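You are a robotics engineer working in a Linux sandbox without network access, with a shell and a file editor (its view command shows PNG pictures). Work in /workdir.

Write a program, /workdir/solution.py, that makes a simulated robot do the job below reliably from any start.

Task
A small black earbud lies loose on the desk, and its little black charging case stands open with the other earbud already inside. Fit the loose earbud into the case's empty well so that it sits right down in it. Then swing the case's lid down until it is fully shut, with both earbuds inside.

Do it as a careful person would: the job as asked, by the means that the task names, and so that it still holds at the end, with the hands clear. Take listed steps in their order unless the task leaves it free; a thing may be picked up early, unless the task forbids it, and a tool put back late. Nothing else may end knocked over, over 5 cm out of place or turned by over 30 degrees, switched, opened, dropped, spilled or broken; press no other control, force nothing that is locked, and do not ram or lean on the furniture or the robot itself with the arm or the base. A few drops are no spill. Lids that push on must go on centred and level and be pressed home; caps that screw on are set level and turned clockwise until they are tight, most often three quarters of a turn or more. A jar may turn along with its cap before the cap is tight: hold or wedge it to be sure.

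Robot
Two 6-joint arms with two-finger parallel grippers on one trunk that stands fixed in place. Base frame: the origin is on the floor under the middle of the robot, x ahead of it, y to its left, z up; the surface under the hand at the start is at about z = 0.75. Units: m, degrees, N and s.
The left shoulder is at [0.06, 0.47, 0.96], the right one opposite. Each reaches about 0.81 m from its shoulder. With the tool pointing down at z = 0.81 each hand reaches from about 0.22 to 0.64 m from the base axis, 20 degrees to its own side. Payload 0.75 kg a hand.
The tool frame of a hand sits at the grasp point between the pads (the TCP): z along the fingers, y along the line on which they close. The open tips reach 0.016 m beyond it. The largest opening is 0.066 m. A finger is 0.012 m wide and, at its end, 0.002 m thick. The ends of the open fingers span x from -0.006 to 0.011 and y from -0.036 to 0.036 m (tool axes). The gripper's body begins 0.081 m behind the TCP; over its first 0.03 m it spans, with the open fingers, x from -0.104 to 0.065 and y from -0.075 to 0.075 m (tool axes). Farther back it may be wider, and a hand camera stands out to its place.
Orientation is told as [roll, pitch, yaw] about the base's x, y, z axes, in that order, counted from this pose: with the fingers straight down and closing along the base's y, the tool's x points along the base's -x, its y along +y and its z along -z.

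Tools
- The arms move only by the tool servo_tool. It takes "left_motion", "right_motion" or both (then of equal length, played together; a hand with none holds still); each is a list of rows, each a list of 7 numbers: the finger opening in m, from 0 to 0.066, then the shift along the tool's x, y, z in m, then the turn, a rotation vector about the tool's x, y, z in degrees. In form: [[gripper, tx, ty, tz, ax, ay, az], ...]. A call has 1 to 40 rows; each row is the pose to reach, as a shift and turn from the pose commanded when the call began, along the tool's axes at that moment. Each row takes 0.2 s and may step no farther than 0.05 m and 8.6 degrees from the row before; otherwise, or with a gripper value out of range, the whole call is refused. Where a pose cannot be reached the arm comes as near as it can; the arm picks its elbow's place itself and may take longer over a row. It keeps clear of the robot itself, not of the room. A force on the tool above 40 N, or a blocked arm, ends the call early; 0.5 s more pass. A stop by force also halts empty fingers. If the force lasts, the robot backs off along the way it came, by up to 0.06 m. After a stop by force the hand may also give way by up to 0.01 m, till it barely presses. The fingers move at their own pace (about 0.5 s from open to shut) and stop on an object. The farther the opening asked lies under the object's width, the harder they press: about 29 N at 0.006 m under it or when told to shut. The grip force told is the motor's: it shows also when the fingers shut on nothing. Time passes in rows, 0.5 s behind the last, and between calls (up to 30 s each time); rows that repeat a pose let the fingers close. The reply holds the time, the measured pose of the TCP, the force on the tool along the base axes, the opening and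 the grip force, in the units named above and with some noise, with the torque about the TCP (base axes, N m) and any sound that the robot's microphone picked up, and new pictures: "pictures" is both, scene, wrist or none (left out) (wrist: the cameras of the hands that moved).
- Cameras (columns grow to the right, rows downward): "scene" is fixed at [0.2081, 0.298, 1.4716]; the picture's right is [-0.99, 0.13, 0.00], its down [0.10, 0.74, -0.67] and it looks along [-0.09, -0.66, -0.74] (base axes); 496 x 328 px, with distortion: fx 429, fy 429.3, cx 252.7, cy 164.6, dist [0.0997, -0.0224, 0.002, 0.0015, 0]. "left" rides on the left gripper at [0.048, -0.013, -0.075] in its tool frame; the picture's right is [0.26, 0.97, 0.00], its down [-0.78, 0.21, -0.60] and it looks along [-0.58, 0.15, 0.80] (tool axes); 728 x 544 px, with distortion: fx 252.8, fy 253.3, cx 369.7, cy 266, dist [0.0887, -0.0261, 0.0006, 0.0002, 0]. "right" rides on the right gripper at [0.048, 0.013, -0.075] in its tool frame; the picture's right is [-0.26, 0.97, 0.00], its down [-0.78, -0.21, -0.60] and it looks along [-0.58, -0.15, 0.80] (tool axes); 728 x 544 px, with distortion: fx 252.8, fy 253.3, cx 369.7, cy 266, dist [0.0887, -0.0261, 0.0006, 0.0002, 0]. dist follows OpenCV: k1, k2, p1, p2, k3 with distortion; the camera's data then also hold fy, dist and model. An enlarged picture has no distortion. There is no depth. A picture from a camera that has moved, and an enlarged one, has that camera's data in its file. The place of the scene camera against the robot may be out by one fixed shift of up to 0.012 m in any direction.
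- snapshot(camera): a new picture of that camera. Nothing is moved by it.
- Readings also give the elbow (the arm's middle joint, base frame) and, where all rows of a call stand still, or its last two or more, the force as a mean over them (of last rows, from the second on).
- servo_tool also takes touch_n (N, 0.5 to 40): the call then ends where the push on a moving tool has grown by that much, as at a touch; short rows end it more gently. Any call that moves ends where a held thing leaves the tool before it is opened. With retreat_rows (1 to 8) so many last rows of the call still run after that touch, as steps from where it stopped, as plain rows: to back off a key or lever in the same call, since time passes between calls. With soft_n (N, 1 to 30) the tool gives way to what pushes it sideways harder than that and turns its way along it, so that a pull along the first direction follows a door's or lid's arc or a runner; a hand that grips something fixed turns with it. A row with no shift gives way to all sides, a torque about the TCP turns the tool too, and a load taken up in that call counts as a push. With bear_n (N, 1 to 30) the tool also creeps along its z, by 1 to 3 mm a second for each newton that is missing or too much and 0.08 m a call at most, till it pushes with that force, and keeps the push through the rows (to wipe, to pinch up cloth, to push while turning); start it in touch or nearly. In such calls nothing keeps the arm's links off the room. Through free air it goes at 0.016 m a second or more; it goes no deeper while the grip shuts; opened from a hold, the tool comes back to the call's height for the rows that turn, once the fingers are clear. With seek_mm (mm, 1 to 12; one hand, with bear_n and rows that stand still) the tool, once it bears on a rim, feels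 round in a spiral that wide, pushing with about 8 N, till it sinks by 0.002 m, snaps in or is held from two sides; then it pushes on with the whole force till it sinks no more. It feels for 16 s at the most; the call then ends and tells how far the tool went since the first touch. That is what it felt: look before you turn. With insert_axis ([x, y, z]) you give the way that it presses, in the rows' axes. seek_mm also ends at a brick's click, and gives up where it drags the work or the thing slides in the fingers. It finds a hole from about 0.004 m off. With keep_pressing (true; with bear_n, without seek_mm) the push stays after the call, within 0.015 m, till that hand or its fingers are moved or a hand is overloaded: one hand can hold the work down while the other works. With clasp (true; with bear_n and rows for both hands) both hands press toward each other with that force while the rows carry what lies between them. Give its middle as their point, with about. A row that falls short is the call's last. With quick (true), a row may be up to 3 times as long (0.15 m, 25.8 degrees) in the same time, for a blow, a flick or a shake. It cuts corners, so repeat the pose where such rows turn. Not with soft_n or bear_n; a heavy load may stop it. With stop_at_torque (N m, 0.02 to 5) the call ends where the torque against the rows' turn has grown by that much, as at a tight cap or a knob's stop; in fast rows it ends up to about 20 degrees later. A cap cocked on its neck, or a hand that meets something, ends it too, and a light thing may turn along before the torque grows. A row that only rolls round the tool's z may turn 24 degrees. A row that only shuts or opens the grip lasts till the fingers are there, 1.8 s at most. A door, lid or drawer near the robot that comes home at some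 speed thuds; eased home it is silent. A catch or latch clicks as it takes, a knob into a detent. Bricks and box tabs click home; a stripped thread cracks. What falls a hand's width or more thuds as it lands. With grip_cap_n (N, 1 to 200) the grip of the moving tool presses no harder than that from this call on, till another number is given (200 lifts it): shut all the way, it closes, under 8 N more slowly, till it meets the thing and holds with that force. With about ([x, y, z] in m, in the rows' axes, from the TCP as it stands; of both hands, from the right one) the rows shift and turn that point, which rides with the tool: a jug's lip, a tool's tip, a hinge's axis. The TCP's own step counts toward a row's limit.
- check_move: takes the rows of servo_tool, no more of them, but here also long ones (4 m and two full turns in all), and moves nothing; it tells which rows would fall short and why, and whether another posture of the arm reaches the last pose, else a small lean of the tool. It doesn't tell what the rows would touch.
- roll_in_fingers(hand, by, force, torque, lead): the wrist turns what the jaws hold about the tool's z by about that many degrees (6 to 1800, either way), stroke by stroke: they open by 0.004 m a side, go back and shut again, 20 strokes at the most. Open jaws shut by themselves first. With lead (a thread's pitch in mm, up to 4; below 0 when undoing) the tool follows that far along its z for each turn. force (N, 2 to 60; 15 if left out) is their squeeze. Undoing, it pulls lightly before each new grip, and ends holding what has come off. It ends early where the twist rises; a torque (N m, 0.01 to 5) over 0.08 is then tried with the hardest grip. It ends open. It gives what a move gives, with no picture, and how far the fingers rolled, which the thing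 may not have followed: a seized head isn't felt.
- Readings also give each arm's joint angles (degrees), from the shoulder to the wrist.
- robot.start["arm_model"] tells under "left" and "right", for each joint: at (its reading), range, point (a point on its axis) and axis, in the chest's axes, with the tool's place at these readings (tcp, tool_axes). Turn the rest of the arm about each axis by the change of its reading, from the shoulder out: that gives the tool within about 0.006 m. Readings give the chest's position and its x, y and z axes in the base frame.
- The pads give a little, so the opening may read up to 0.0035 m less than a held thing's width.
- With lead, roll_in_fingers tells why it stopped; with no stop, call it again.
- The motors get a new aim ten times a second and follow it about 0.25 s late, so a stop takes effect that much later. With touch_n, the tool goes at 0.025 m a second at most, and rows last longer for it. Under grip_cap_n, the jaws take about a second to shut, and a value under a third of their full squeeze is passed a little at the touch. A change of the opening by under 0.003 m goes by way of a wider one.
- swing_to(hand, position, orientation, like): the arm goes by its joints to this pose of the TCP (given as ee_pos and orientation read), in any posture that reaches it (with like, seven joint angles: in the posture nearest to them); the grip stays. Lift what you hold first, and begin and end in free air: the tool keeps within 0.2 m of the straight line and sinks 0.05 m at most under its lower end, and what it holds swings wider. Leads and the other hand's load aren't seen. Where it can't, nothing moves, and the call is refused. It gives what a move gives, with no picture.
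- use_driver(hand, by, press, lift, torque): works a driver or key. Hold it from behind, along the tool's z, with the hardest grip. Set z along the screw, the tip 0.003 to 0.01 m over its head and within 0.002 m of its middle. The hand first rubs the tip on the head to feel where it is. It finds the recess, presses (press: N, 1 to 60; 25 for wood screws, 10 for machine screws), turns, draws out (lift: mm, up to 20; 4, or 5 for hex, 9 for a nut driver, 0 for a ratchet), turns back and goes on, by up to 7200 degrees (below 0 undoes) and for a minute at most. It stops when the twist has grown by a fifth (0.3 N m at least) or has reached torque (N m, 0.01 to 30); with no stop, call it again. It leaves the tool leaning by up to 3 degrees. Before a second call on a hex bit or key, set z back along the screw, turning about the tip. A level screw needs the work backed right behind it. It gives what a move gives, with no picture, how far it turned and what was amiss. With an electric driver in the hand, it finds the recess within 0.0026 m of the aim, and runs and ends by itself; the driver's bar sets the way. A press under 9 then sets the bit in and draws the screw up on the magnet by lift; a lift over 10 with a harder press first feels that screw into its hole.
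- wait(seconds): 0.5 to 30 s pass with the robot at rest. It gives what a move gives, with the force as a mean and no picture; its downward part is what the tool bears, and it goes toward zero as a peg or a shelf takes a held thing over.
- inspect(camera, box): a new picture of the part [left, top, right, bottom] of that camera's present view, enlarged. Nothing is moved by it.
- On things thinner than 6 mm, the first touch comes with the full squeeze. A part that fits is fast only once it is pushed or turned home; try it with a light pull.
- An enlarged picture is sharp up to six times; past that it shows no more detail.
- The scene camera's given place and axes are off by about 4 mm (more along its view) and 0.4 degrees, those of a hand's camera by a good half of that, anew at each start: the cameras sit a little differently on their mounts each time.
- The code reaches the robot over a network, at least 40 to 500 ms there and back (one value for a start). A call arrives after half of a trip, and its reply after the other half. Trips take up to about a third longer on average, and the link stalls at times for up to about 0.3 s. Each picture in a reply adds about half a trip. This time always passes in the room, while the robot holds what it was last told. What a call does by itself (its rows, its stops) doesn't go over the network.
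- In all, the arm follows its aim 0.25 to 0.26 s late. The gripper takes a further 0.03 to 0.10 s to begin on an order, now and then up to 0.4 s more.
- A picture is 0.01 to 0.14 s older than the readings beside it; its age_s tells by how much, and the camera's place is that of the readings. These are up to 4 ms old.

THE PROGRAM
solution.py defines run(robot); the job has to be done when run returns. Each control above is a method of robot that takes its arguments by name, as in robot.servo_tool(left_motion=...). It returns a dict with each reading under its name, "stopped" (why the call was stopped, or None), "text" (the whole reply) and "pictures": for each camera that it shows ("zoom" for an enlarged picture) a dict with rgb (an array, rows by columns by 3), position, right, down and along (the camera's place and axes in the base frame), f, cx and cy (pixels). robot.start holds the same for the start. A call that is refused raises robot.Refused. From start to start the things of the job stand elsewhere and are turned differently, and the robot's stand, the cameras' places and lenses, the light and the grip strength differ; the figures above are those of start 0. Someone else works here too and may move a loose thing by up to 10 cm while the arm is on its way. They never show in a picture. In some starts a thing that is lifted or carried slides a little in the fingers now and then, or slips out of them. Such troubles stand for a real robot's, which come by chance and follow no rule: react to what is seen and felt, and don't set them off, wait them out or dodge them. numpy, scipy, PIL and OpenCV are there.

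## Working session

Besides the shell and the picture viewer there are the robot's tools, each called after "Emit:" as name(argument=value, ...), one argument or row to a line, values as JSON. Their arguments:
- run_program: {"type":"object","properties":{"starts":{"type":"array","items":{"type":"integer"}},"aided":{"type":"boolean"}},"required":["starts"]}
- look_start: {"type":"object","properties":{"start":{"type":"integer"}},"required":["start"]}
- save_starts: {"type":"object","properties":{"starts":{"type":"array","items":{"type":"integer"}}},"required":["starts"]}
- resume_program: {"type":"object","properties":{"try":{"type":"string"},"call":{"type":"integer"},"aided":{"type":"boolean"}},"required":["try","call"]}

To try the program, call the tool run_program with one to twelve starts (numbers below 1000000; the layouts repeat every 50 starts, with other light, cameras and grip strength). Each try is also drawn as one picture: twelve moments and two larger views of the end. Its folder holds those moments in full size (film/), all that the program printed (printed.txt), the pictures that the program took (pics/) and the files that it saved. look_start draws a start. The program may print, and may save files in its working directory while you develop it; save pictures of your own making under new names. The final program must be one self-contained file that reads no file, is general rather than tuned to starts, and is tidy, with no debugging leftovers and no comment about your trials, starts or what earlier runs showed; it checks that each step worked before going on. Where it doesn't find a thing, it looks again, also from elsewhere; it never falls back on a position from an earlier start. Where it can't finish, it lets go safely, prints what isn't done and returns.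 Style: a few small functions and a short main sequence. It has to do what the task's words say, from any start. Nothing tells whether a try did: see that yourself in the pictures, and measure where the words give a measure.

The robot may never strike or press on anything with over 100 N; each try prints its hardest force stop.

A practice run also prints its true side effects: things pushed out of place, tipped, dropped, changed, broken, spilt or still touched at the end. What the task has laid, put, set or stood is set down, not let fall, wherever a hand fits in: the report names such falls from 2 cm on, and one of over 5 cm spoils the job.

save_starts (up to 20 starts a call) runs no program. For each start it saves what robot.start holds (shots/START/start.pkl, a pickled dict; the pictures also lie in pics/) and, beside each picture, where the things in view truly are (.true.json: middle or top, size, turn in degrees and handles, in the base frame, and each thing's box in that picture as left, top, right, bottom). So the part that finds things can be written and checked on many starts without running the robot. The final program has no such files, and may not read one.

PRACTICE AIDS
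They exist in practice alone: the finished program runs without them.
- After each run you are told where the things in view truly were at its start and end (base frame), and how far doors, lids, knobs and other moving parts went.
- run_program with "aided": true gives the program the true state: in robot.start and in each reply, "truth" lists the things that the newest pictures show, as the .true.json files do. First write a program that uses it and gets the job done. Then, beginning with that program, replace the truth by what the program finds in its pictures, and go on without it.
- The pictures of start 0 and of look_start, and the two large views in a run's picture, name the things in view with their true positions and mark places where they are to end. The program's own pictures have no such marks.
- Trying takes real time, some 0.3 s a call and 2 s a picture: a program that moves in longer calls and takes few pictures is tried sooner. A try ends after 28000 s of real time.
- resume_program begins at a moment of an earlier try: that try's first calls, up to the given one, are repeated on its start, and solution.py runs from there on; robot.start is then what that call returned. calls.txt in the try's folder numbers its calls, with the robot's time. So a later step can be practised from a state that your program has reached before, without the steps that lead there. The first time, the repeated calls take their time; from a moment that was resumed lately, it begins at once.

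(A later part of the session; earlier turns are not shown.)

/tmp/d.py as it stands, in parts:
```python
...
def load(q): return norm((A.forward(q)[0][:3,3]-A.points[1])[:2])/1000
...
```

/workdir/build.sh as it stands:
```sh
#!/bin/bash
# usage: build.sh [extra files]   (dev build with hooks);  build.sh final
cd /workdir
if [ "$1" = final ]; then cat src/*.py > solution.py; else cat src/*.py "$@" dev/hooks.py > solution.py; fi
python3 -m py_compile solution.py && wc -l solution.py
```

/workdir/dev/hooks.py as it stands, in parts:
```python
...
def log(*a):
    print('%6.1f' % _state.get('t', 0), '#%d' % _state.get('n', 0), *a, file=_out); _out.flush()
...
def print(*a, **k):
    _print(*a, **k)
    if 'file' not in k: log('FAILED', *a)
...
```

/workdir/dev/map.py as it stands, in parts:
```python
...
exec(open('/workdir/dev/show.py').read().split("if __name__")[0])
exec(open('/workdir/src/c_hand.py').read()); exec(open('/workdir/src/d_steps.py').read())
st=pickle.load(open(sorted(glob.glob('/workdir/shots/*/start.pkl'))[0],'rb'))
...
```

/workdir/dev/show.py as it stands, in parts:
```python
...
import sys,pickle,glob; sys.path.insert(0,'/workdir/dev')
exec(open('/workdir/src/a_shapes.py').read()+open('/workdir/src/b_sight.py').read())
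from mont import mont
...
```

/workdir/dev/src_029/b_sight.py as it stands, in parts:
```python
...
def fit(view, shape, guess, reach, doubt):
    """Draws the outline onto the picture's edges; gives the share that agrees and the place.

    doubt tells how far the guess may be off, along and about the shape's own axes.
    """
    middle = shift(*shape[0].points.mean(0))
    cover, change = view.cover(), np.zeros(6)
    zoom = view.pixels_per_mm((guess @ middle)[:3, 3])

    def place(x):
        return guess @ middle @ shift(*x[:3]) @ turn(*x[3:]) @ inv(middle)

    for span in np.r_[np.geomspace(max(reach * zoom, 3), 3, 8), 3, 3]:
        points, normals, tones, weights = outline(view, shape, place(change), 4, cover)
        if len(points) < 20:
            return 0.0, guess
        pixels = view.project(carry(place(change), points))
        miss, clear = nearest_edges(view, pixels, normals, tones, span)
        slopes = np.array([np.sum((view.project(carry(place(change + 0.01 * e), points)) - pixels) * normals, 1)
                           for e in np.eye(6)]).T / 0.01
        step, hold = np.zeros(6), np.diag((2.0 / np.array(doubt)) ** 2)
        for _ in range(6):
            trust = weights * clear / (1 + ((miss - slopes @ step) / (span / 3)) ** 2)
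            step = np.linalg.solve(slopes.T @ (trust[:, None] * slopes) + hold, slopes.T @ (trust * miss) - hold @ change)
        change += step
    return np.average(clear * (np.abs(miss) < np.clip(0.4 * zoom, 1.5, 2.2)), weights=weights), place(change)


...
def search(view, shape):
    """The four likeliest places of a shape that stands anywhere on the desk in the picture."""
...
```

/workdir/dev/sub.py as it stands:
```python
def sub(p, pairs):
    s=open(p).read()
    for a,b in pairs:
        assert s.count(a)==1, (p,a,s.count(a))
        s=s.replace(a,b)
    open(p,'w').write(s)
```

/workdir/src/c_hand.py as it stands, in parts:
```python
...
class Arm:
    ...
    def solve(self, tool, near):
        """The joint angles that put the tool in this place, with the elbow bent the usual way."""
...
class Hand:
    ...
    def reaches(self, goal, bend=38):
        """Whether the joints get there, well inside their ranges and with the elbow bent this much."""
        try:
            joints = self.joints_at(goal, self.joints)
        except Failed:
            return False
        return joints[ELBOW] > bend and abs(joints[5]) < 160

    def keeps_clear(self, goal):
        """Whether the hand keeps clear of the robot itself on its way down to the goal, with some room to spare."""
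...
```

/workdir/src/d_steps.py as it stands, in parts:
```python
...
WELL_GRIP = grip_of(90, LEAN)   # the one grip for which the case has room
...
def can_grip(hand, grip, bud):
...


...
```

```bash
cd /workdir; cat > dev/holds.py <<'E'
import glob,re,sys,pickle,numpy as np
np.set_printoptions(precision=1,suppress=True,linewidth=200)
for pat in sys.argv[1:]:
  for f in sorted(glob.glob(f'/workdir/runs/{pat}*/log.txt')):
    out=[]
    for l in open(f):
        if m:=re.search(r'other grip (\w)\w+ .*yaw (\S+) tilt (\S+)\]\', \'room (\d+)',l): out.append('G%s(y%s,l%s,r%s)'%m.groups())
        elif m:=re.search(r'opening 9.7 -> (\d+)',l): out.append('| o'+m.group(1))
        elif m:=re.search(r'#\d+ held \[\S+ \S+ (\S+) \|',l): out.append(m.group(1)) if not out or out[-1][0] not in '0123456789' or abs(float(out[-1])-float(m.group(1)))>0.7 else 0
        elif m:=re.search(r'#\d+ off \[(\S+) (\S+) (\S+) ',l): last=m.groups(); n=locals().get('n',0)+1
        elif m:=re.search(r'in well 1 \[\S+ \S+ (\S+) \| (\S+) (\S+)',l): out.append('off(%s) x%d well z%s t%s,%s'%(','.join(last),n,*m.groups())); n=0
        elif 'FAILED' in l: out.append('F:'+l.split('FAILED')[1][10:34].strip())
        elif 'STOPPED' in l: out.append('STOP')
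        elif 'SOUND' in l: out.append(l.split('heard:')[1].split('|')[0].strip())
    M=[m for m in pickle.load(open(f.replace('log.txt','moves.pkl'),'rb')) if not m['touching'] and np.linalg.norm(m['J'][:3]@(m['b']-m['start']))<50]
    e=[np.linalg.norm(m['J'][:3]@(m['got']-m['b'])) for m in M]
    print(f.split('/')[-2][9:],*out,'err',np.percentile(e,[50,100]))
E
python3 dev/holds.py 030
```

```text
201 Gr(y59.4,l24.0,r125) | o16 4.5 | o14 6.2 off(-0.1,0.0,2.8) x3 well z0.5 t0.5,1.7 click err [1.3 3.3]
205 Gr(y-95.3,l24.0,r135) | o14 4.7 | o14 5.2 off(0.8,-0.1,3.8) x5 well z0.1 t0.2,0.8 click err [1.2 3.3]
217 Gr(y-178.6,l0.0,r8) F:the earbud is not to be | o15 5.9 off(0.0,0.5,2.5) x3 well z-0.3 t-0.1,1.1 click err [1.2 3.8]
222 Gr(y88.2,l12.0,r139) | o15 5.9 | o15 5.4 off(1.0,-0.1,2.8) x7 well z-0.1 t-0.5,0.7 click err [1.2 3. ]
251 Gr(y59.1,l24.0,r126) | o17 6.3 9.2 | o14 5.9 8.1 9.8 off(-0.8,0.6,0.8) x3 well z0.1 t0.2,0.9 click err [0.9 2.2]
265 Gr(y88.2,l24.0,r9) F:the earbud is not to be | o15 5.3 6.4 off(-1.3,-0.1,2.0) x4 well z0.2 t0.6,1.2 click err [1.2 2.9]
```

```bash
cd /workdir; cp -r src dev/src_030; ./build.sh final; python3 -m pyflakes solution.py 2>&1 | head; awk 'length>120{print FILENAME": "FNR": "length}' solution.py; grep -nE "log\(|open\(|truth|TODO|start [0-9]|print" solution.py; sed -n '/^# -* gripping/,$p' solution.py
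```

```text
859 solution.py
python3.13: No module named pyflakes
solution.py: 314: 122
solution.py: 730: 128
219:            red = np.log(cv2.resize(red, None, fx=scale, fy=scale, interpolation=cv2.INTER_AREA) + 20)
259:    scale = min(1.0, 1.2 ** np.round(np.log(1 / (grain * zoom)) / np.log(1.2)))
855:            print("Trouble:", trouble)
859:    print("Not done:", undone)
# ---------------------------------------------------------------- gripping

def grip_of(twist, lean):
    """A place of the fingertips in the earbud's axes."""
    return shift(z=GRIP_HEIGHT) @ turn(z=twist) @ turn(y=lean) @ DOWN


WELL_GRIP = grip_of(90, LEAN)   # the one grip for which the case has room


def width(grip):
    return np.ptp(carry(inv(grip), BUD_BOX)[:, 1])


def room(hand, grip, bud, case):
    """The gap between the case and the fingers on their way down, or the camera's line of sight."""
    swept = [np.vstack([points, points + [0, 0, 60]]) for points in solids(bud @ grip, fingers(width(grip) + 2 * GAP))]
    sight = np.vstack([carry(bud, BUD_MARK), (bud @ grip @ inv(hand.tips) @ hand.mount)[:3, 3]])
    return clearance(swept + [sight], solids(case, CASE))


def can_grip(hand, grip, bud):
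    """A stretched arm is too unsteady for gripping."""
    return hand.reaches(bud @ grip, bend=54) and hand.reaches(shift(z=60) @ bud @ grip)


def merit(hand, twist, lean, bud, case):
    """Rates a grip by its room, by how plain it is and by how easily the arm holds it."""
    place = bud @ grip_of(twist, lean)
    elbow, wrist_x = hand.joints_at(place, hand.joints)[ELBOW], carry(place, [0, 0, -100])[0]
    return (min(room(hand, grip_of(twist, lean), bud, case), 8) + min(elbow, 75) / 10 + min(wrist_x, 245) / 8
            - abs(lean - LEAN) / 10 - 3 * (twist % 90 > 0) - 2 * (twist % 45 > 0))


def other_grip(hand, bud, case):
    """The grip with which the hand gets at the earbud best, or None."""
    hand.set_opening(OPEN)
    choices = [(twist, lean) for twist in range(0, 360, 15) for lean in (0, 12, -12, 24, -24)
               if can_grip(hand, grip_of(twist, lean), bud)]
    for twist, lean in sorted(choices, key=lambda choice: -merit(hand, *choice, bud, case)):
        grip = grip_of(twist, lean)
        if room(hand, grip, bud, case) > 0 and hand.keeps_clear(bud @ grip):
            return grip


def approach(hand, bud, grip, height, within, radius):
    """Brings the fingertips to this height over their grip by sight; gives the earbud's place."""
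    for tries in range(8):
        hand.move(shift(z=height) @ bud @ grip)
        bud = hand.level(hand.look(BUD, bud, radius))
        off = (hand.place - shift(z=height) @ bud @ grip)[:3, 3]
        if norm(off) < within + 0.15 * tries:
            return bud
        if height == 0 and off[2] > 4:
            raise Failed("a finger has come down on something")
    raise Failed("the hand does not come to rest over the earbud")


def pick(hand, bud, grip):
    """Grips the earbud and lifts it a little."""
    hand.set_opening(width(grip) + 2 * GAP)
    planned = bud
    for height, within, radius in ((60, 15, 18), (15, 1.8, 6), (0, 1.4, 4)):
        bud = approach(hand, bud, grip, height, within, radius)
        if distance(bud, planned) > 22 or angle(bud, planned) > 12:
            raise Failed("the earbud has been moved")
    hand.set_opening(SQUEEZE)
    hand.held, hand.origin, hand.trail = inv(hand.place) @ bud, bud, []
    hand.move(shift(z=12) @ hand.place)
    look_in_hand(hand)


def look_in_hand(hand):
    """Measures how the earbud sits in the fingers."""
    if not hand.holds:
        raise Failed("the fingers hold nothing")
    place = hand.look(BUD, hand.place @ hand.held, 4)
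    hand.held = inv(hand.place) @ place


def grip_height(hand):
    """The height of the fingertips over the held earbud's underside; it grows as the earbud slides."""
    return inv(hand.held)[2, 3]


def carry_to(hand, case, goal):
    """Carries the earbud low and round the lid, to a place on the side of the empty well."""
    x, y, z = (inv(case) @ hand.place @ hand.held)[:3, 3]
    stops = [] if x < -60 else [(x, y), (x, -20), (-60, -20)] if x > 0 and 0 < y < 55 else [(x, y), (-60, y)]
    for stop in stops:
        hand.move(moved_to(hand.place @ hand.held, carry(case, [*stop, 26])) @ inv(hand.held))
    hand.move(moved_to(hand.place @ hand.held, goal[:3, 3]) @ inv(hand.held))
    hand.move(goal @ inv(hand.held))
    look_in_hand(hand)


def stand(hand, spot):
    """Stands the held earbud on the desk and lets go."""
    hand.move(shift(z=10) @ spot @ inv(hand.held))
    hand.move(shift(z=-2.5) @ spot @ inv(hand.held), touching=True)
    let_go(hand, 2 * GAP, 60)


def set_down(hand, right, case):
    """Stands the earbud on a free spot of the desk, so that the right hand can take it for the well."""
    spots = [shift(case[0, 3] + 20, case[1, 3] + aside, hand.origin[2, 3]) @ turn(z=yaw(case) + twist)
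             for twist in (0, 40, -40, 80, -80, 130, -130, 180) for aside in (100, 140, 180, 220)]
    for spot in spots:
        if can_grip(right, WELL_GRIP, spot) and hand.reaches(spot @ inv(hand.held)) and hand.keeps_clear(spot @ inv(hand.held)):
            carry_to(hand, case, shift(z=16) @ spot)
            return stand(hand, spot)
    raise Failed("there is no spot to set the earbud down")


def let_go(hand, wider, rise):
    hand.held = None
    hand.set_opening(hand.opening + wider)
    hand.move(shift(z=rise) @ hand.place)


def withdraw(hand):
    """Takes what the hand holds back the way it came, and parks the hand."""
    with suppress(Failed):
        hand.drive([hand.aim] * 2)
        if hand.holds:
            for place in hand.trail[::-1]:
                hand.move(place)
            stand(hand, moved_to(upright(hand.place @ hand.held), hand.origin[:3, 3]))
    with suppress(Failed):
        if hand.held is not None:   # fingers that seem empty may still pinch the ear tip
            let_go(hand, GAP, 30)
    with suppress(Failed):
        if hand.place[2, 3] < DESK_Z + 100:
            hand.move(shift(z=60) @ hand.place)
        hand.move(PARKS[hand.side])


# ---------------------------------------------------------------- the job

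def look_at_case(hand, case, radius):
    return hand.level(hand.look(CASE, case, radius, solids(hand.place @ hand.held, BUD)))


def lower_into_well(hand, case):
    """Lowers the held earbud into the well by sight and lets go; gives the case's place."""
    case = look_at_case(hand, case, 12)
    hand.move(case @ shift(-50, 0, 26) @ inv(hand.held))
    height = 22
    for tries in range(16):
        lowest = WELL_DEPTH - grip_height(hand)   # the fingertips stay above the well
        hand.move(case @ WELL @ shift(z=max(height, lowest)) @ inv(hand.held), touching=height == 0)
        case = look_at_case(hand, case, 5)
        look_in_hand(hand)
        off = inv(case @ WELL) @ hand.place @ hand.held
        if height == 0 and off[2, 3] < 4.5:
            let_go(hand, 3.5, 30)
            return case
        centred = norm(off[:2, 3]) < (2 if height == 22 else 1) + 0.06 * tries
        height = {22: 12, 12: 0, 0: 12}[height] if centred or height == 0 else height
    raise Failed("the earbud does not go into the well")


def choose_grip(right, left, bud, case):
    """The hand for the earbud, the earbud's place as that hand sees it, and the grip."""
    right.set_opening(OPEN)
    if can_grip(right, WELL_GRIP, bud) and room(right, WELL_GRIP, bud, case) > 4 and right.keeps_clear(bud @ WELL_GRIP):
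        return right, bud, WELL_GRIP
    hand, grip = right, other_grip(right, bud, case)
    if grip is None:
        withdraw(right)
        bud = find(left, FAR_BUD, BUD, [(270, bud[1, 3] + 30), (300, bud[1, 3] + 60), (250, bud[1, 3])])
        hand, grip = left, other_grip(left, bud, case)
    if grip is None:
        raise Failed("no hand gets at the earbud")
    return hand, bud, grip


def move_earbud(right, left, case):
    """Takes the loose earbud to its well or, if the grip will not do for that, to a spot for a new grip."""
    case, bud = find_earbud(right, case)
    hand, bud, grip = choose_grip(right, left, bud, case)
    pick(hand, bud, grip)
    if grip is WELL_GRIP:
        carry_to(hand, case, case @ shift(-62, 14, 26))
        if grip_height(hand) < GRIP_HEIGHT + 3:
            return lower_into_well(hand, case)
    set_down(hand, right, case)
    if hand is left:
        withdraw(left)
    return case


def seat_earbud(right, left):
    """Moves the earbud until it is seen to sit right down in its well; gives the case's place."""
    case = find_case(right)
    for _ in range(5):
        case, off = look_into(right, case)
        if off is None:
            case = move_earbud(right, left, case)
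        elif tilt(off) < 6 and abs(off[2, 3]) < 1.8:
            return case
    raise Failed("the earbud does not sit right down in its well")


def shut_lid(hand, case):
    """Pushes the lid over from behind with the fingertips and presses it home, till its catch clicks."""
    hand.set_opening(12)
    clicks = hand.clicks
    for deeper in (0, 1.5, 3):
        hand.move(over(case, 0, 50, 62))
        hand.move(over(case, 0, 48, 42))
        for swing in (100, 88, 72, 54, 36, 18, -4):
            _, y, z = carry(lid_at(swing), [0, -10, 29.4 - deeper])
            hand.move(over(case, 0, y + 5, z), touching=swing < 20)
        hand.move(shift(z=35) @ hand.place)
        if hand.clicks > clicks:
            hand.move(over(case, 0, 10, 70))
            hand.look(SHUT_CASE, case, 10)
            return
    raise Failed("the lid's catch does not click")


def run(robot):
    right, left = Hand(robot, "right"), Hand(robot, "left")
    undone = "the earbud is not in its well and the lid is not shut"
    for _ in range(ATTEMPTS):
        try:
            withdraw(left)
            case = seat_earbud(right, left)
            undone = "the lid is not shut"
            shut_lid(right, case)
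            return
        except Failed as trouble:
            print("Trouble:", trouble)
        finally:
            withdraw(right)
    withdraw(left)
    print("Not done:", undone)
```

```bash
cd /workdir; cat > /tmp/e.py <<'E'
exec(open('/workdir/dev/sub.py').read())
sub('/workdir/src/d_steps.py',[
("""        if can_grip(right, WELL_GRIP, spot) and hand.reaches(spot @ inv(hand.held)) and hand.keeps_clear(spot @ inv(hand.held)):
""","""        place = spot @ inv(hand.held)
        if can_grip(right, WELL_GRIP, spot) and hand.reaches(place) and hand.keeps_clear(place):
"""),
('''"""A stretched arm is too unsteady for gripping."""''','''"""Whether the arm reaches the grip without being stretched, which makes it unsteady."""'''),
("x, y, z = (inv(case) @ hand.place @ hand.held)[:3, 3]","x, y = (inv(case) @ hand.place @ hand.held)[:2, 3]"),
])
sub('/workdir/src/b_sight.py',[
("""            step = np.linalg.solve(slopes.T @ (trust[:, None] * slopes) + hold, slopes.T @ (trust * miss) - hold @ change)
""","""            pull = slopes.T * trust
            step = np.linalg.solve(pull @ slopes + hold, pull @ miss - hold @ change)
"""),
])
E
python3 /tmp/e.py; cat dev/far.py; ./build.sh dev/far.py; python3 - <<'E'
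import json,glob
seen={}
for f in glob.glob('/workdir/shots/*/**/*.true.json',recursive=True):
    s=int(f.split('/')[3]); T=json.load(open(f)); T=T if isinstance(T,list) else T.get('things',T)
    for t in T:
        if t['name']=='earbud case': seen[s]=(tuple(t['centre'][:2]),t['yaw'])
import collections
d=collections.defaultdict(list)
for s,v in sorted(seen.items()): d[v].append(s)
for k,v in d.items(): print(k,v)
E
```

```text
_job = run
def run(robot):
    """test set-up: a hand first stands the earbud on a hard spot; then the job runs as usual"""
    key = int(round(1000 * [t for t in robot.start['truth'] if t['name'] == 'left earbud'][0]['centre'][1]))
    x, y, a = SPOTS[min(SPOTS, key=lambda k: abs(k - key))]
    hands = {side: Hand(robot, side) for side in ('left', 'right')}
    left = hands['left']
    withdraw(left)
    bud = find(left, FAR_BUD, BUD, [(270, 60), (270, 0)])
    case = shift(280, -150, 750) @ turn(z=-90)
    for _ in range(3):
        try:
            grip = other_grip(left, bud, case); pick(left, bud, grip); break
        except Failed as e:
            log('NOTE setup', e); withdraw(left); bud = find(left, FAR_BUD, BUD, [(270, 60), (270, 0)])
    spot = shift(x, y, left.origin[2, 3]) @ turn(z=yaw(left.origin) + a)
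    left.move(shift(z=16) @ spot @ inv(left.held)); stand(left, spot); withdraw(left)
    log('NOTE set up', P(spot))
    globals()['Hand'] = lambda robot, side: hands[side]
    _job(robot)
SPOTS = {27: (325, 150, 0), 63: (225, 185, 30), 50: (290, 200, -40)}
959 solution.py
((0.28, -0.15), -90.0) [5, 7, 14, 15, 16, 23, 26, 32, 35]
```

```bash
cd /workdir; for f in runs/0[12]*/log.txt; do n=$(echo $f | sed 's/.*start\([0-9]*\).*/\1/'); t=$(grep -m1 'truth (\[.*(\[' $f | sed 's/.*truth //; s/, 0.759//g; s/, 0)/)/g; s/ 105.0//'); [ -n "$t" ] && echo "$((n%50)) $t"; done | sort -n -u -k1,1 | grep -v '0.28, -0.15\]'
```

```text
3 ([0.271, -0.142], 60.0) ([0.28, -0.2], -90.0)
17 ([0.24, -0.177], -178.0) ([0.28, -0.2], -90.0)
20 ([0.321, -0.113], 45.0) ([0.28, -0.2], -90.0)
21 ([0.26, -0.026], -61.0) ([0.23, -0.2], -90.0)
25 ([0.206, -0.082], 130.0) ([0.23, -0.15], -90.0)
30 ([0.264, -0.041], -58.0) ([0.23, -0.2], -90.0)
34 ([0.254, -0.024], 151.0) ([0.23, -0.15], -90.0)
```

```bash
cd /workdir; sed -i 's/^SPOTS = .*/SPOTS = {27: (325, 135, 0), -26: (235, 150, 20), -24: (300, 140, 0)}/' dev/far.py; ./build.sh dev/far.py
```

```text
959 solution.py
```

Emit:
run_program(
  starts=[271,284,268],
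  aided=true,
)

```text
start 271: the program ran to its end; ended at 374 s after 201 calls; force stops 0; side effects: none; picture: runs/031_start271/film.png
truly, at the start (base frame, m): left earbud middle [0.26, -0.026, 0.759], turned -61.0 degrees; left earbud well top [0.23, -0.185, 0.754], turned -88.0 degrees; earbud case lid middle [0.259, -0.2, 0.784], turned to 105.0 degrees (shut 0.0, open 105.0); left monitor power button middle [0.443, -0.316, 1.101], slid to -0.0 (shut 0.0, open 0.002); keyboard right alt key middle [0.339, -0.06, 0.759], slid to -0.0 (shut 0.0, open 0.002); keyboard menu key middle [0.337, -0.088, 0.759], slid to -0.0 (shut 0.0, open 0.002); keyboard dot key middle [0.358, -0.052, 0.759], slid to -0.0 (shut 0.0, open 0.002); keyboard comma key middle [0.359, -0.034, 0.759], slid to -0.0 (shut 0.0, open 0.002); keyboard slash key middle [0.357, -0.071, 0.759], slid to -0.0 (shut 0.0, open 0.002); keyboard m key middle [0.36, -0.015, 0.759], slid to -0.0 (shut 0.0, open 0.002); keyboard space key middle [0.343, 0.014, 0.759], slid to -0.0 (shut 0.0, open 0.002); keyboard n key middle [0.361, 0.003, 0.759], slid to -0.0 (shut 0.0, open 0.002); keyboard l key middle [0.377, -0.044, 0.759], slid to -0.0 (shut 0.0, open 0.002); keyboard semicolon key middle [0.376, -0.062, 0.759], slid to -0.0 (shut 0.0, open 0.002); keyboard k key middle [0.378, -0.025, 0.759], slid to -0.0 (shut 0.0, open 0.002); keyboard right control key middle [0.336, -0.116, 0.759], slid to -0.0 (shut 0.0, open 0.002)
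truly, at the end (base frame, m): left earbud middle [0.225, -0.185, 0.763], turned -90.0 degrees; left earbud well top [0.225, -0.184, 0.754], turned -88.0 degrees; earbud case lid middle [0.225, -0.199, 0.777], turned to -0.0 degrees (shut 0.0, open 105.0); cord sleeve middle [0.266, 0.299, 0.758], turned -87.0 degrees; headphone lead middle [0.353, 0.303, 0.758]; keyboard keypad enter key middle [0.337, -0.259, 0.759], slid to -0.0 (shut 0.0, open 0.002); keyboard keypad dot key middle [0.329, -0.24, 0.759], slid to -0.0 (shut 0.0, open 0.002); keyboard keypad plus key middle [0.374, -0.261, 0.759], slid to -0.0 (shut 0.0, open 0.002); keyboard keypad three key middle [0.347, -0.241, 0.759], slid to -0.0 (shut 0.0, open 0.002); keyboard keypad six key middle [0.366, -0.242, 0.759], slid to -0.0 (shut 0.0, open 0.002); keyboard keypad two key middle [0.348, -0.223, 0.759], slid to -0.0 (shut 0.0, open 0.002); keyboard keypad nine key middle [0.384, -0.244, 0.759], slid to -0.0 (shut 0.0, open 0.002); keyboard keypad minus key middle [0.402, -0.263, 0.759], slid to -0.0 (shut 0.0, open 0.002); keyboard keypad zero key middle [0.33, -0.213, 0.759], slid to -0.0 (shut 0.0, open 0.002); upright mouse middle [0.398, -0.445, 0.792], turned -102.0 degrees; keyboard keypad five key middle [0.367, -0.224, 0.759], slid to -0.0 (shut 0.0, open 0.002)
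truly, parts that move: earbud case lid turns from 0 (shut) to 105 (open) degrees: 105 at the start, -0 to 105 on the way, -0 at the end; left monitor power button slides from 0 (shut) to 2 (open) mm: -0 at the start, -0 to -0 on the way, -0 at the end; keyboard right alt key slides from 0 (shut) to 2 (open) mm: -0 at the start, -0 to -0 on the way, -0 at the end; keyboard menu key slides from 0 (shut) to 2 (open) mm: -0 at the start, -0 to -0 on the way, -0 at the end; keyboard dot key slides from 0 (shut) to 2 (open) mm: -0 at the start, -0 to -0 on the way, -0 at the end; keyboard comma key slides from 0 (shut) to 2 (open) mm: -0 at the start, -0 to -0 on the way, -0 at the end; keyboard slash key slides from 0 (shut) to 2 (open) mm: -0 at the start, -0 to -0 on the way, -0 at the end; keyboard m key slides from 0 (shut) to 2 (open) mm: -0 at the start, -0 to -0 on the way, -0 at the end

start 284: the program ran to its end; ended at 346 s after 174 calls; force stops 0; side effects: none; picture: runs/031_start284/film.png
truly, at the start (base frame, m): left earbud middle [0.254, -0.024, 0.759], turned 151.0 degrees; left earbud well top [0.23, -0.135, 0.754], turned -88.0 degrees; earbud case lid middle [0.259, -0.15, 0.784], turned to 105.0 degrees (shut 0.0, open 105.0); left monitor power button middle [0.443, -0.266, 1.101], slid to -0.0 (shut 0.0, open 0.002); left monitor middle [0.485, -0.027, 1.23], turned to -0.0 degrees (shut 0.0, open 14.0); right monitor middle [0.306, -0.529, 1.235], turned to -0.0 degrees (shut 0.0, open 14.0); keyboard right alt key middle [0.339, -0.01, 0.759], slid to -0.0 (shut 0.0, open 0.002); keyboard menu key middle [0.337, -0.038, 0.759], slid to -0.0 (shut 0.0, open 0.002); upper mouse button middle [0.424, -0.408,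 0.813], slid to -0.0 (shut 0.0, open 0.001); keyboard dot key middle [0.358, -0.002, 0.759], slid to -0.0 (shut 0.0, open 0.002); keyboard slash key middle [0.357, -0.021, 0.759], slid to -0.0 (shut 0.0, open 0.002); keyboard comma key middle [0.359, 0.016, 0.759], slid to -0.0 (shut 0.0, open 0.002); keyboard m key middle [0.36, 0.035, 0.759], slid to -0.0 (shut 0.0, open 0.002); keyboard right control key middle [0.336, -0.066, 0.759], slid to -0.0 (shut 0.0, open 0.002); keyboard right shift key middle [0.355, -0.055, 0.759], slid to -0.0 (shut 0.0, open 0.002); keyboard space key middle [0.343, 0.064, 0.759], slid to -0.0 (shut 0.0, open 0.002)
truly, at the end (base frame, m): left earbud middle [0.224, -0.135, 0.763], turned -89.0 degrees; left earbud well top [0.225, -0.134, 0.754], turned -88.0 degrees; earbud case lid middle [0.224, -0.149, 0.777], turned to -0.0 degrees (shut 0.0, open 105.0); left monitor power button middle [0.443, -0.266, 1.101], slid to -0.0 (shut 0.0, open 0.002); upright mouse middle [0.398, -0.395, 0.792], turned -102.0 degrees; keyboard control key middle [0.35, 0.184, 0.759], slid to -0.0 (shut 0.0, open 0.002); keyboard shift key middle [0.368, 0.176, 0.759], slid to -0.0 (shut 0.0, open 0.002); mouse mat middle [0.396, -0.363, 0.751], turned -94.0 degrees; keyboard function key middle [0.348, 0.158, 0.759], slid to -0.0 (shut 0.0, open 0.002); cord sleeve middle [0.266, 0.349, 0.758], turned -87.0 degrees; keyboard caps lock key middle [0.387, 0.179, 0.759], slid to -0.0 (shut 0.0, open 0.002); headphone lead middle [0.353, 0.353, 0.758]; keyboard keypad enter key middle [0.337, -0.209, 0.759], slid to -0.0 (shut 0.0, open 0.002); keyboard z key middle [0.366, 0.146, 0.759], slid to -0.0 (shut 0.0, open 0.002); keyboard tab key middle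 [0.405, 0.181, 0.759], slid to -0.0 (shut 0.0, open 0.002); keyboard alt key middle [0.347, 0.135, 0.759], slid to -0.0 (shut 0.0, open 0.002)
truly, parts that move: earbud case lid turns from 0 (shut) to 105 (open) degrees: 105 at the start, -0 to 105 on the way, -0 at the end; left monitor power button slides from 0 (shut) to 2 (open) mm: -0 at the start, -0 to -0 on the way, -0 at the end; left monitor turns from 0 (shut) to 14 (open) degrees: -0 at the start, -0 to -0 on the way, -0 at the end; right monitor turns from 0 (shut) to 14 (open) degrees: -0 at the start, -0 to -0 on the way, -0 at the end; keyboard right alt key slides from 0 (shut) to 2 (open) mm: -0 at the start, -0 to -0 on the way, -0 at the end; keyboard menu key slides from 0 (shut) to 2 (open) mm: -0 at the start, -0 to -0 on the way, -0 at the end; upper mouse button slides from 0 (shut) to 1 (open) mm: -0 at the start, -0 to -0 on the way, -0 at the end; keyboard dot key slides from 0 (shut) to 2 (open) mm: -0 at the start, -0 to -0 on the way, -0 at the end

start 268: the program ran to its end; ended at 294 s after 145 calls; force stops 0; side effects: none; picture: runs/031_start268/film.png
truly, at the start (base frame, m): left earbud middle [0.311, 0.027, 0.759], turned -85.0 degrees; left earbud well top [0.28, -0.135, 0.754], turned -88.0 degrees; earbud case lid middle [0.309, -0.15, 0.784], turned to 105.0 degrees (shut 0.0, open 105.0); keyboard keypad enter key middle [0.387, -0.209, 0.759], slid to -0.0 (shut 0.0, open 0.002); keyboard keypad dot key middle [0.379, -0.19, 0.759], slid to -0.0 (shut 0.0, open 0.002); right earbud middle [0.28, -0.165, 0.763], turned -90.0 degrees; keyboard keypad three key middle [0.397, -0.191, 0.759], slid to -0.0 (shut 0.0, open 0.002); keyboard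 keypad plus key middle [0.424, -0.211, 0.759], slid to -0.0 (shut 0.0, open 0.002); keyboard keypad zero key middle [0.38, -0.163, 0.759], slid to -0.0 (shut 0.0, open 0.002); keyboard keypad six key middle [0.416, -0.192, 0.759], slid to -0.0 (shut 0.0, open 0.002); keyboard keypad two key middle [0.398, -0.173, 0.759], slid to -0.0 (shut 0.0, open 0.002); earbud case middle [0.28, -0.15, 0.759], turned -90.0 degrees; keyboard keypad five key middle [0.417, -0.174, 0.759], slid to -0.0 (shut 0.0, open 0.002); keyboard keypad nine key middle [0.434, -0.193, 0.759], slid to -0.0 (shut 0.0, open 0.002); keyboard keypad one key middle [0.399, -0.154, 0.759], slid to -0.0 (shut 0.0, open 0.002); upper mouse button middle [0.474, -0.408, 0.813], slid to -0.0 (shut 0.0, open 0.001)
truly, at the end (base frame, m): left earbud middle [0.274, -0.135, 0.763], turned -90.0 degrees; left earbud well top [0.275, -0.134, 0.754], turned -88.0 degrees; earbud case lid middle [0.275, -0.149, 0.777], turned to -0.0 degrees (shut 0.0, open 105.0); cord sleeve middle [0.316, 0.349, 0.758], turned -87.0 degrees; upper mouse button middle [0.474, -0.408, 0.813], slid to -0.0 (shut 0.0, open 0.001); keyboard control key middle [0.4, 0.184, 0.759], slid to -0.0 (shut 0.0, open 0.002); upright mouse middle [0.448, -0.395, 0.792], turned -102.0 degrees; keyboard function key middle [0.398, 0.158, 0.759], slid to -0.0 (shut 0.0, open 0.002); keyboard shift key middle [0.418, 0.176, 0.759], slid to -0.0 (shut 0.0, open 0.002); headphone lead middle [0.403, 0.353, 0.758]; keyboard keypad enter key middle [0.387, -0.209, 0.759], slid to -0.0 (shut 0.0, open 0.002); lower mouse button middle [0.471, -0.421, 0.791], slid to -0.0 (shut 0.0, open 0.001); keyboard alt key middle [0.397, 0.135, 0.759],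 slid to -0.0 (shut 0.0, open 0.002); keyboard keypad dot key middle [0.379, -0.19, 0.759], slid to -0.0 (shut 0.0, open 0.002); mouse mat middle [0.446, -0.363, 0.751], turned -94.0 degrees; keyboard caps lock key middle [0.437, 0.179, 0.759], slid to -0.0 (shut 0.0, open 0.002)
truly, parts that move: earbud case lid turns from 0 (shut) to 105 (open) degrees: 105 at the start, -0 to 105 on the way, -0 at the end; keyboard keypad enter key slides from 0 (shut) to 2 (open) mm: -0 at the start, -0 to -0 on the way, -0 at the end; keyboard keypad dot key slides from 0 (shut) to 2 (open) mm: -0 at the start, -0 to -0 on the way, -0 at the end; keyboard keypad three key slides from 0 (shut) to 2 (open) mm: -0 at the start, -0 to -0 on the way, -0 at the end; keyboard keypad plus key slides from 0 (shut) to 2 (open) mm: -0 at the start, -0 to -0 on the way, -0 at the end; keyboard keypad zero key slides from 0 (shut) to 2 (open) mm: -0 at the start, -0 to -0 on the way, -0 at the end; keyboard keypad six key slides from 0 (shut) to 2 (open) mm: -0 at the start, -0 to -0 on the way, -0 at the end; keyboard keypad two key slides from 0 (shut) to 2 (open) mm: -0 at the start, -0 to -0 on the way, -0 at the end
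```

```bash
cd /workdir && ls && ls runs | tail -5 && python3 dev/holds.py 031 2>&1 | tail -30
```

```text
__pycache__
build.sh
dev
pics
runs
shots
solution.py
src
start0
tools_list.py
030_start251
030_start265
031_start268
031_start271
031_start284
268 Gl(y4.1,l0.0,r76) | o14 6.4 Gl(y-86.7,l0.0,r222) | o17 5.2 | o14 5.2 off(0.7,-1.2,2.7) x3 well z-0.0 t0.2,1.3 click err [1.3 3.4]
271 Gl(y27.1,l12.0,r50) Gl(y-82.2,l0.0,r125) | o17 5.4 Gl(y-62.8,l12.0,r250) | o17 5.6 | o15 6.8 9.3 | o15 5.2 7.5 off(-0.7,0.1,0.6) x3 well z0.4 t0.7,1.0 click err [1.3 2.3]
284 Gl(y60.5,l12.0,r58) | o15 5.9 Gl(y150.3,l0.0,r195) | o17 5.0 | o15 6.8 off(0.3,-0.2,2.4) x3 well z0.7 t0.4,2.1 click err [1.4 3.2]
```

```bash
cd /workdir && ./build.sh final && wc solution.py && cat solution.py | sed -n 1,330p
```

```text
861 solution.py
  861  4928 38255 solution.py
"""Fits the loose earbud into its charging case and shuts the lid.

Lengths are in mm and angles in degrees; a place is a 4 x 4 pose in the base frame.
The arms' readings are too coarse for the well, so the outlines of the earbud, the case and the
fingertips are fitted to the hand camera's pictures and every approach is corrected by sight.
"""
from collections import namedtuple
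from contextlib import suppress

import cv2
import numpy as np
from numpy.linalg import inv, norm
from scipy.spatial import ConvexHull
from scipy.spatial.transform import Rotation

DESK_Z = 750.0
GAP = 4.0            # between the earbud and each open finger
OPEN = 26.0          # about the opening that the earbud needs
SQUEEZE = 9.7        # the opening asked for a firm grip on it
GRIP_HEIGHT = 6.0    # of the fingertips over the earbud's underside
LEAN = 6.0           # of the hand, to keep its camera off the robot's stand
ATTEMPTS = 7


class Failed(Exception):
    """A step did not work."""


# ---------------------------------------------------------------- places

def shift(x=0.0, y=0.0, z=0.0):
    place = np.eye(4)
    place[:3, 3] = x, y, z
    return place


def turn(x=0.0, y=0.0, z=0.0):
    place = np.eye(4)
    place[:3, :3] = cv2.Rodrigues(np.radians([x, y, z]))[0]
    return place


def carry(place, points):
    return np.asarray(points, float) @ place[:3, :3].T + place[:3, 3]


def rotvec(place):
    return Rotation.from_matrix(place[:3, :3]).as_rotvec(degrees=True)


def yaw(place):
    return np.degrees(np.arctan2(place[1, 0] - place[0, 1], place[0, 0] + place[1, 1]))


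def tilt(place):
    return np.degrees(np.arccos(np.clip(place[2, 2], -1, 1)))


def moved_to(place, position):
    return shift(*(position - place[:3, 3])) @ place


def turned(place, by):
    """The place turned about its own origin, by a turn in the base's axes."""
    return moved_to(by @ place, place[:3, 3])


def upright(place):
    """The place of a thing that stands on the desk, without its seeming tilt."""
    return shift(*carry(place, [0, 0, 10])) @ turn(z=yaw(place)) @ shift(z=-10)


def between(a, b, share):
    return moved_to(turn(*share * rotvec(b @ inv(a))) @ a, (1 - share) * a[:3, 3] + share * b[:3, 3])


def distance(a, b):
    return norm(a[:3, 3] - b[:3, 3])


def angle(a, b):
    return norm(rotvec(b @ inv(a)))


DOWN = turn(y=180)


# ---------------------------------------------------------------- shapes
# A shape is a list of parts, the later in front of the earlier. A solid part shows the hull of its
# points, another is a flat polygon. Tone is 1 if it is lighter than what is round it, -1 if darker
# and 0 if either; a part without weight only hides.

Part = namedtuple("Part", "points solid tone weight", defaults=[1.0])


def flat(xy, z):
    xy = np.reshape(xy, (-1, 2))
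    return np.c_[xy, np.full(len(xy), z)]


def mirrored(quarter):
    q = np.reshape(quarter, (-1, 2))
    return np.vstack([q, q[::-1] * [-1, 1], -q, q[::-1] * [1, -1]])


def circle(x, y, z, radius):
    t = np.radians(np.arange(0, 360, 30))
    return flat(np.c_[x + radius * np.cos(t), y + radius * np.sin(t)], z)


def rounded(half_x, half_y, radius, z):
    t = np.linspace(0, np.pi / 2, 6)
    return flat(mirrored(np.c_[half_x + radius * (np.cos(t) - 1), half_y + radius * (np.sin(t) - 1)]), z)


def letter_l(left, foot, right, bar, stem, top, z):
    return flat([left, foot, right, foot, right, bar, stem, bar, stem, top, left, top], z)


def placed(place, shape):
    return [part._replace(points=carry(place, part.points)) for part in shape]


def solids(place, shape):
    return [carry(place, part.points) for part in shape if part.solid]


def clearance(mine, theirs):
    """The least gap between two lists of solids; it errs on the small side."""
    def gap(points, solid):
        faces = ConvexHull(solid).equations
        return (points @ faces[:, :3].T + faces[:, 3]).min(0).max()
    return min(max(gap(a, b), gap(b, a)) for a in mine for b in theirs)


# The earbud: origin under its middle, y toward the ear tip.
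BUD_RING = mirrored([7.84, 3.23, 7.09, 5.99, 4.94, 8.14, 1.97, 8.91])
BUD_BODY = np.vstack([flat(BUD_RING * k, z) for k, z in [(0.83, 0), (1, 3.6), (1, 8.6), (0.93, 11.1), (0.7, 12.2)]])
BUD_BOX = flat(mirrored([8, 9]), 0)
BUD_TIP = np.vstack([circle(0, 4, z, r) for r, z in [(3.5, 12.25), (4.5, 14.25), (3.5, 18.25)]])
BUD_MARK = letter_l(-3.75, -5.23, 4.14, -3.55, -1.54, 5.3, 12.25)
FAR_BUD = [Part(BUD_BODY, True, -1, 0.5), Part(BUD_MARK, False, 1, 2.0), Part(BUD_TIP, True, 0)]
# From near by the glossy body's edge is unsure.
BUD = [Part(BUD_BODY, True, -1, 0.15), Part(BUD_MARK, False, 1, 2.0), Part(BUD_TIP, True, 0, 1.5)]

# The case: origin under its middle, y toward the hinge; the other earbud is a part of it.
WELL = shift(-15, 0, 4)
WELL_DEPTH = 7.5
HINGE = shift(0, 17.4, 19)
LID_OPEN = 105.0
TUB = [Part(np.vstack([rounded(31.87, 17.02, 11.76, 18.64), rounded(31.6, 16.57, 11.8, 7.65),
                       rounded(28.6, 13.8, 9.2, 0.5)]), True, -1),
       Part(rounded(30.28, 15.08, 10.45, 19.29), False, -1),
       Part(letter_l(-4.02, -1.76, -1.38, -1.14, -3.24, 1.79, 11.55), False, 1, 2.0),
       Part(flat([11.11, -4.47, 13.02, -4.47, 13.02, -1.04, 15.18, -1.04, 17.26, -4.47, 19.41, -4.47,
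                  17.23, -1.04, 19.2, 3, 17.2, 5.4, 11.11, 5.4], 16.3), False, 1, 0.7),
       Part(BUD_TIP + [15, 0, 4], True, 0, 0.0)]
LID = [Part(np.vstack([rounded(31.85, 17, 11.8, 19.2), rounded(31.6, 16.57, 11.8, 27.5),
                       rounded(30.2, 15.5, 11.4, 29.4)]), True, -1, 0.5)]


def lid_at(swing):
    return HINGE @ turn(x=-swing) @ inv(HINGE)


CASE = TUB + placed(lid_at(LID_OPEN), LID)
SHUT_CASE = [Part(np.vstack([TUB[0].points, LID[0].points]), True, -1)]

TIPS = shift(2.4, 0, 16)   # about where the fingertips are in the tool's frame


def fingers(opening):
    """Both fingers, with the origin between their tips and the tool's axes."""
    tip = np.vstack([flat([5, -0.17, -5, -0.17, 5, 1.5, -5, 1.5], 0),
                     flat([11, 3.5, -15.2, 2.7, 10.9, 15.15, -15, 15], -30)])
    root = np.vstack([flat([12, 3.5, -16.7, 2.7, 12, 15.15, -16.5, 15], -27),
                      flat([25, 7, -30, 8, 28, 45, -30, 45], -70)])
    return [Part((points + [0, opening / 2, 0]) * [1, side, 1], True, -1, weight)
            for points, weight in [(tip, 1.0), (root, 0.0)] for side in (-1, 1)]


# ---------------------------------------------------------------- sight

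def camera_of(picture):
    axes = np.stack([picture["right"], picture["down"], picture["along"]], 1)
    return shift(*np.multiply(picture["position"], 1000)) @ turn(*rotvec(axes))


class View:
    """A picture with its camera, and the solids that hide parts of it."""

    def __init__(self, picture, camera, hidden=()):
        self.picture, self.camera, self.hidden = picture, camera, list(hidden)
        self.image = cv2.GaussianBlur(picture["rgb"].astype(np.float32), (0, 0), 1.0)
        self.size = np.array(self.image.shape[1::-1])
        self.fields = {}

    def project(self, points):
        d = (points - self.camera[:3, 3]) @ self.camera[:3, :3]
        return self.picture["f"] * d[..., :2] / np.maximum(d[..., 2:], 5) + [self.picture["cx"], self.picture["cy"]]

    def on_level(self, pixel, z):
        ray = self.camera[:3, :3] @ np.r_[(pixel - [self.picture["cx"], self.picture["cy"]]) / self.picture["f"], 1]
        return self.camera[:3, 3] + ray * (z - self.camera[2, 3]) / ray[2]

    def pixels_per_mm(self, point):
        return self.picture["f"] / max(5.0, (point - self.camera[:3, 3]) @ self.camera[:3, 2])

    def cover(self):
        mask = np.zeros(self.size[::-1], np.uint8)
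        for points in self.hidden:
            cv2.fillConvexPoly(mask, cv2.convexHull(self.project(points).round().astype(np.int32)), 1)
        return mask

    def field(self, scale):
        """The directions in which the picture gets lighter, on a shrunken copy."""
        if scale not in self.fields:
            red = cv2.GaussianBlur(self.image[..., 0], (0, 0), 0.8 / scale)
            red = np.log(cv2.resize(red, None, fx=scale, fy=scale, interpolation=cv2.INTER_AREA) + 20)
            slope = np.dstack(np.gradient(red)[::-1])
            slope /= norm(slope, axis=2, keepdims=True) + 0.025
            slope[cv2.dilate(cv2.resize(self.cover(), red.shape[::-1]), np.ones((5, 5))) > 0] = 0
            self.fields[scale] = slope.astype(np.float32)
        return self.fields[scale]


def outline(view, shape, place, step, cover=None):
    """Points on the shape's visible edges, with their outward directions in the picture, tones and weights."""
    cover = np.zeros(view.size[::-1], np.uint8) if cover is None else cover.copy()
    found = []
    for part in shape[::-1]:
        pixels = view.project(carry(place, part.points)).astype(np.float32)
        i = cv2.convexHull(pixels, returnPoints=False)[:, 0] if part.solid else np.arange(len(pixels))
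        i = i if cv2.contourArea(pixels[i], True) > 0 else i[::-1]
        j = np.roll(i, -1)
        sides = pixels[j] - pixels[i]
        lengths = norm(sides, axis=1) + 1e-6
        ends = np.cumsum(lengths)
        along = np.arange(step / 2, ends[-1] if part.weight else 0, step)
        k = np.searchsorted(ends, along)
        t = (1 - (ends[k] - along) / lengths[k])[:, None]
        at, normals = pixels[i[k]] + t * sides[k], sides[k, ::-1] * [1, -1] / lengths[k, None]
        seen = np.all((at > 4) & (at < view.size - 5), axis=1)
        for aside in (-3, 0, 3):
            u, v = np.clip(at + aside * normals, 0, view.size - 1).astype(int).T
            seen &= cover[v, u] == 0
        points = part.points[i[k]] * (1 - t) + part.points[j[k]] * t
        found.append(np.c_[points, normals, np.tile([part.tone, part.weight], (len(k), 1))][seen])
        cv2.fillPoly(cover, [pixels[i].round().astype(np.int32)], 1)
    found = np.vstack(found)
    return found[:, :3], found[:, 3:5], found[:, 5], found[:, 6]


def slide(view, shape, place, radius):
    """Slides the outline up to radius over the picture; gives the best agreement and its place."""
    middle = carry(place, shape[0].points.mean(0))
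    grain = 0.3 + np.ptp(shape[0].points) / 160
    zoom = view.pixels_per_mm(middle)
    scale = min(1.0, 1.2 ** np.round(np.log(1 / (grain * zoom)) / np.log(1.2)))
    points, normals, tones, weights = outline(view, shape, place, 1.5 / scale)
    if np.count_nonzero(tones) < 20:
        return 0.0, place
    cells = ((view.project(carry(place, points)) + 0.5) * scale).astype(int)
    corner, room = cells.min(0), int(radius * zoom * scale) + 1
    size = cells.max(0) - corner + 1
    stencil = np.zeros((*size[::-1], 2), np.float32)
    np.add.at(stencil, tuple((cells - corner).T[::-1]), -normals * (tones * weights)[:, None])
    window = cv2.warpAffine(view.field(scale), np.c_[np.eye(2), room - corner], tuple(size + 2 * room))
    _, best, _, at = cv2.minMaxLoc(cv2.matchTemplate(window, stencil, cv2.TM_CCORR))
    found = view.on_level(view.project(middle) + (np.array(at) - room) / scale, middle[2])
    return best / np.sum(np.abs(tones) * weights), shift(*(found - middle)) @ place


def nearest_edges(view, pixels, normals, tones, reach):
    """How far along its normal each pixel's edge lies, and how clear it is (0 to 1)."""
    steps = np.arange(-reach - 2, reach + 2.01, 0.5)
    lines = (pixels[:, None] + steps[None, :, None] * normals[:, None]).astype(np.float32)
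    colours = cv2.remap(view.image, lines, None, cv2.INTER_LINEAR, borderMode=cv2.BORDER_REPLICATE)
    fall = (colours[:, :-4] - colours[:, 4:]) / (colours.mean((1, 2), keepdims=True) + 25)
    fall = np.where(tones[:, None] == 0, np.abs(fall).max(2), fall[..., 0] * tones[:, None])
    steps, rows = steps[2:-2], np.arange(len(pixels))
    k = np.argmax(fall * np.exp(-0.5 * (steps / reach) ** 2), axis=1).clip(1, len(steps) - 2)
    for _ in range(3):
        k = (k + np.sign(fall[rows, k + 1] - fall[rows, k - 1]).astype(int)
             * (np.maximum(fall[rows, k + 1], fall[rows, k - 1]) > fall[rows, k])).clip(1, len(steps) - 2)
    before, peak, after = fall[rows, k - 1], fall[rows, k], fall[rows, k + 1]
    finer = np.clip(0.5 * (before - after) / np.minimum(before - 2 * peak + after, -1e-6), -1, 1)
    return steps[k] + 0.5 * finer, np.clip(peak / 0.1, 0, 1) ** 2


def fit(view, shape, guess, reach, doubt):
    """Draws the outline onto the picture's edges; gives the share that agrees and the place.

    doubt tells how far the guess may be off, along and about the shape's own axes.
    """
    middle = shift(*shape[0].points.mean(0))
    cover, change = view.cover(), np.zeros(6)
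    zoom = view.pixels_per_mm((guess @ middle)[:3, 3])

    def place(x):
        return guess @ middle @ shift(*x[:3]) @ turn(*x[3:]) @ inv(middle)

    for span in np.r_[np.geomspace(max(reach * zoom, 3), 3, 8), 3, 3]:
        points, normals, tones, weights = outline(view, shape, place(change), 4, cover)
        if len(points) < 20:
            return 0.0, guess
        pixels = view.project(carry(place(change), points))
        miss, clear = nearest_edges(view, pixels, normals, tones, span)
        slopes = np.array([np.sum((view.project(carry(place(change + 0.01 * e), points)) - pixels) * normals, 1)
                           for e in np.eye(6)]).T / 0.01
        step, hold = np.zeros(6), np.diag((2.0 / np.array(doubt)) ** 2)
        for _ in range(6):
            trust = weights * clear / (1 + ((miss - slopes @ step) / (span / 3)) ** 2)
            pull = slopes.T * trust
            step = np.linalg.solve(pull @ slopes + hold, pull @ miss - hold @ change)
        change += step
    return np.average(clear * (np.abs(miss) < np.clip(0.4 * zoom, 1.5, 2.2)), weights=weights), place(change)


def best_of(finds):
    return max(finds, key=lambda found: found[0])


def locate(view, shape, guess, radius, twist=10, doubt=(20, 20, 20, 5, 5, 20)):
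    """The share of the outline that agrees and the place of a shape within radius and twist of the guess."""
    found = []
    for nearer in (0, -0.04, 0.04):
        start = shift(*nearer * (view.camera - guess)[:3, 3]) @ guess
        _, start = best_of(slide(view, shape, start @ turn(z=by), radius) for by in range(-twist, twist + 1, 5))
        for reach in (1.0, 2.5):
```

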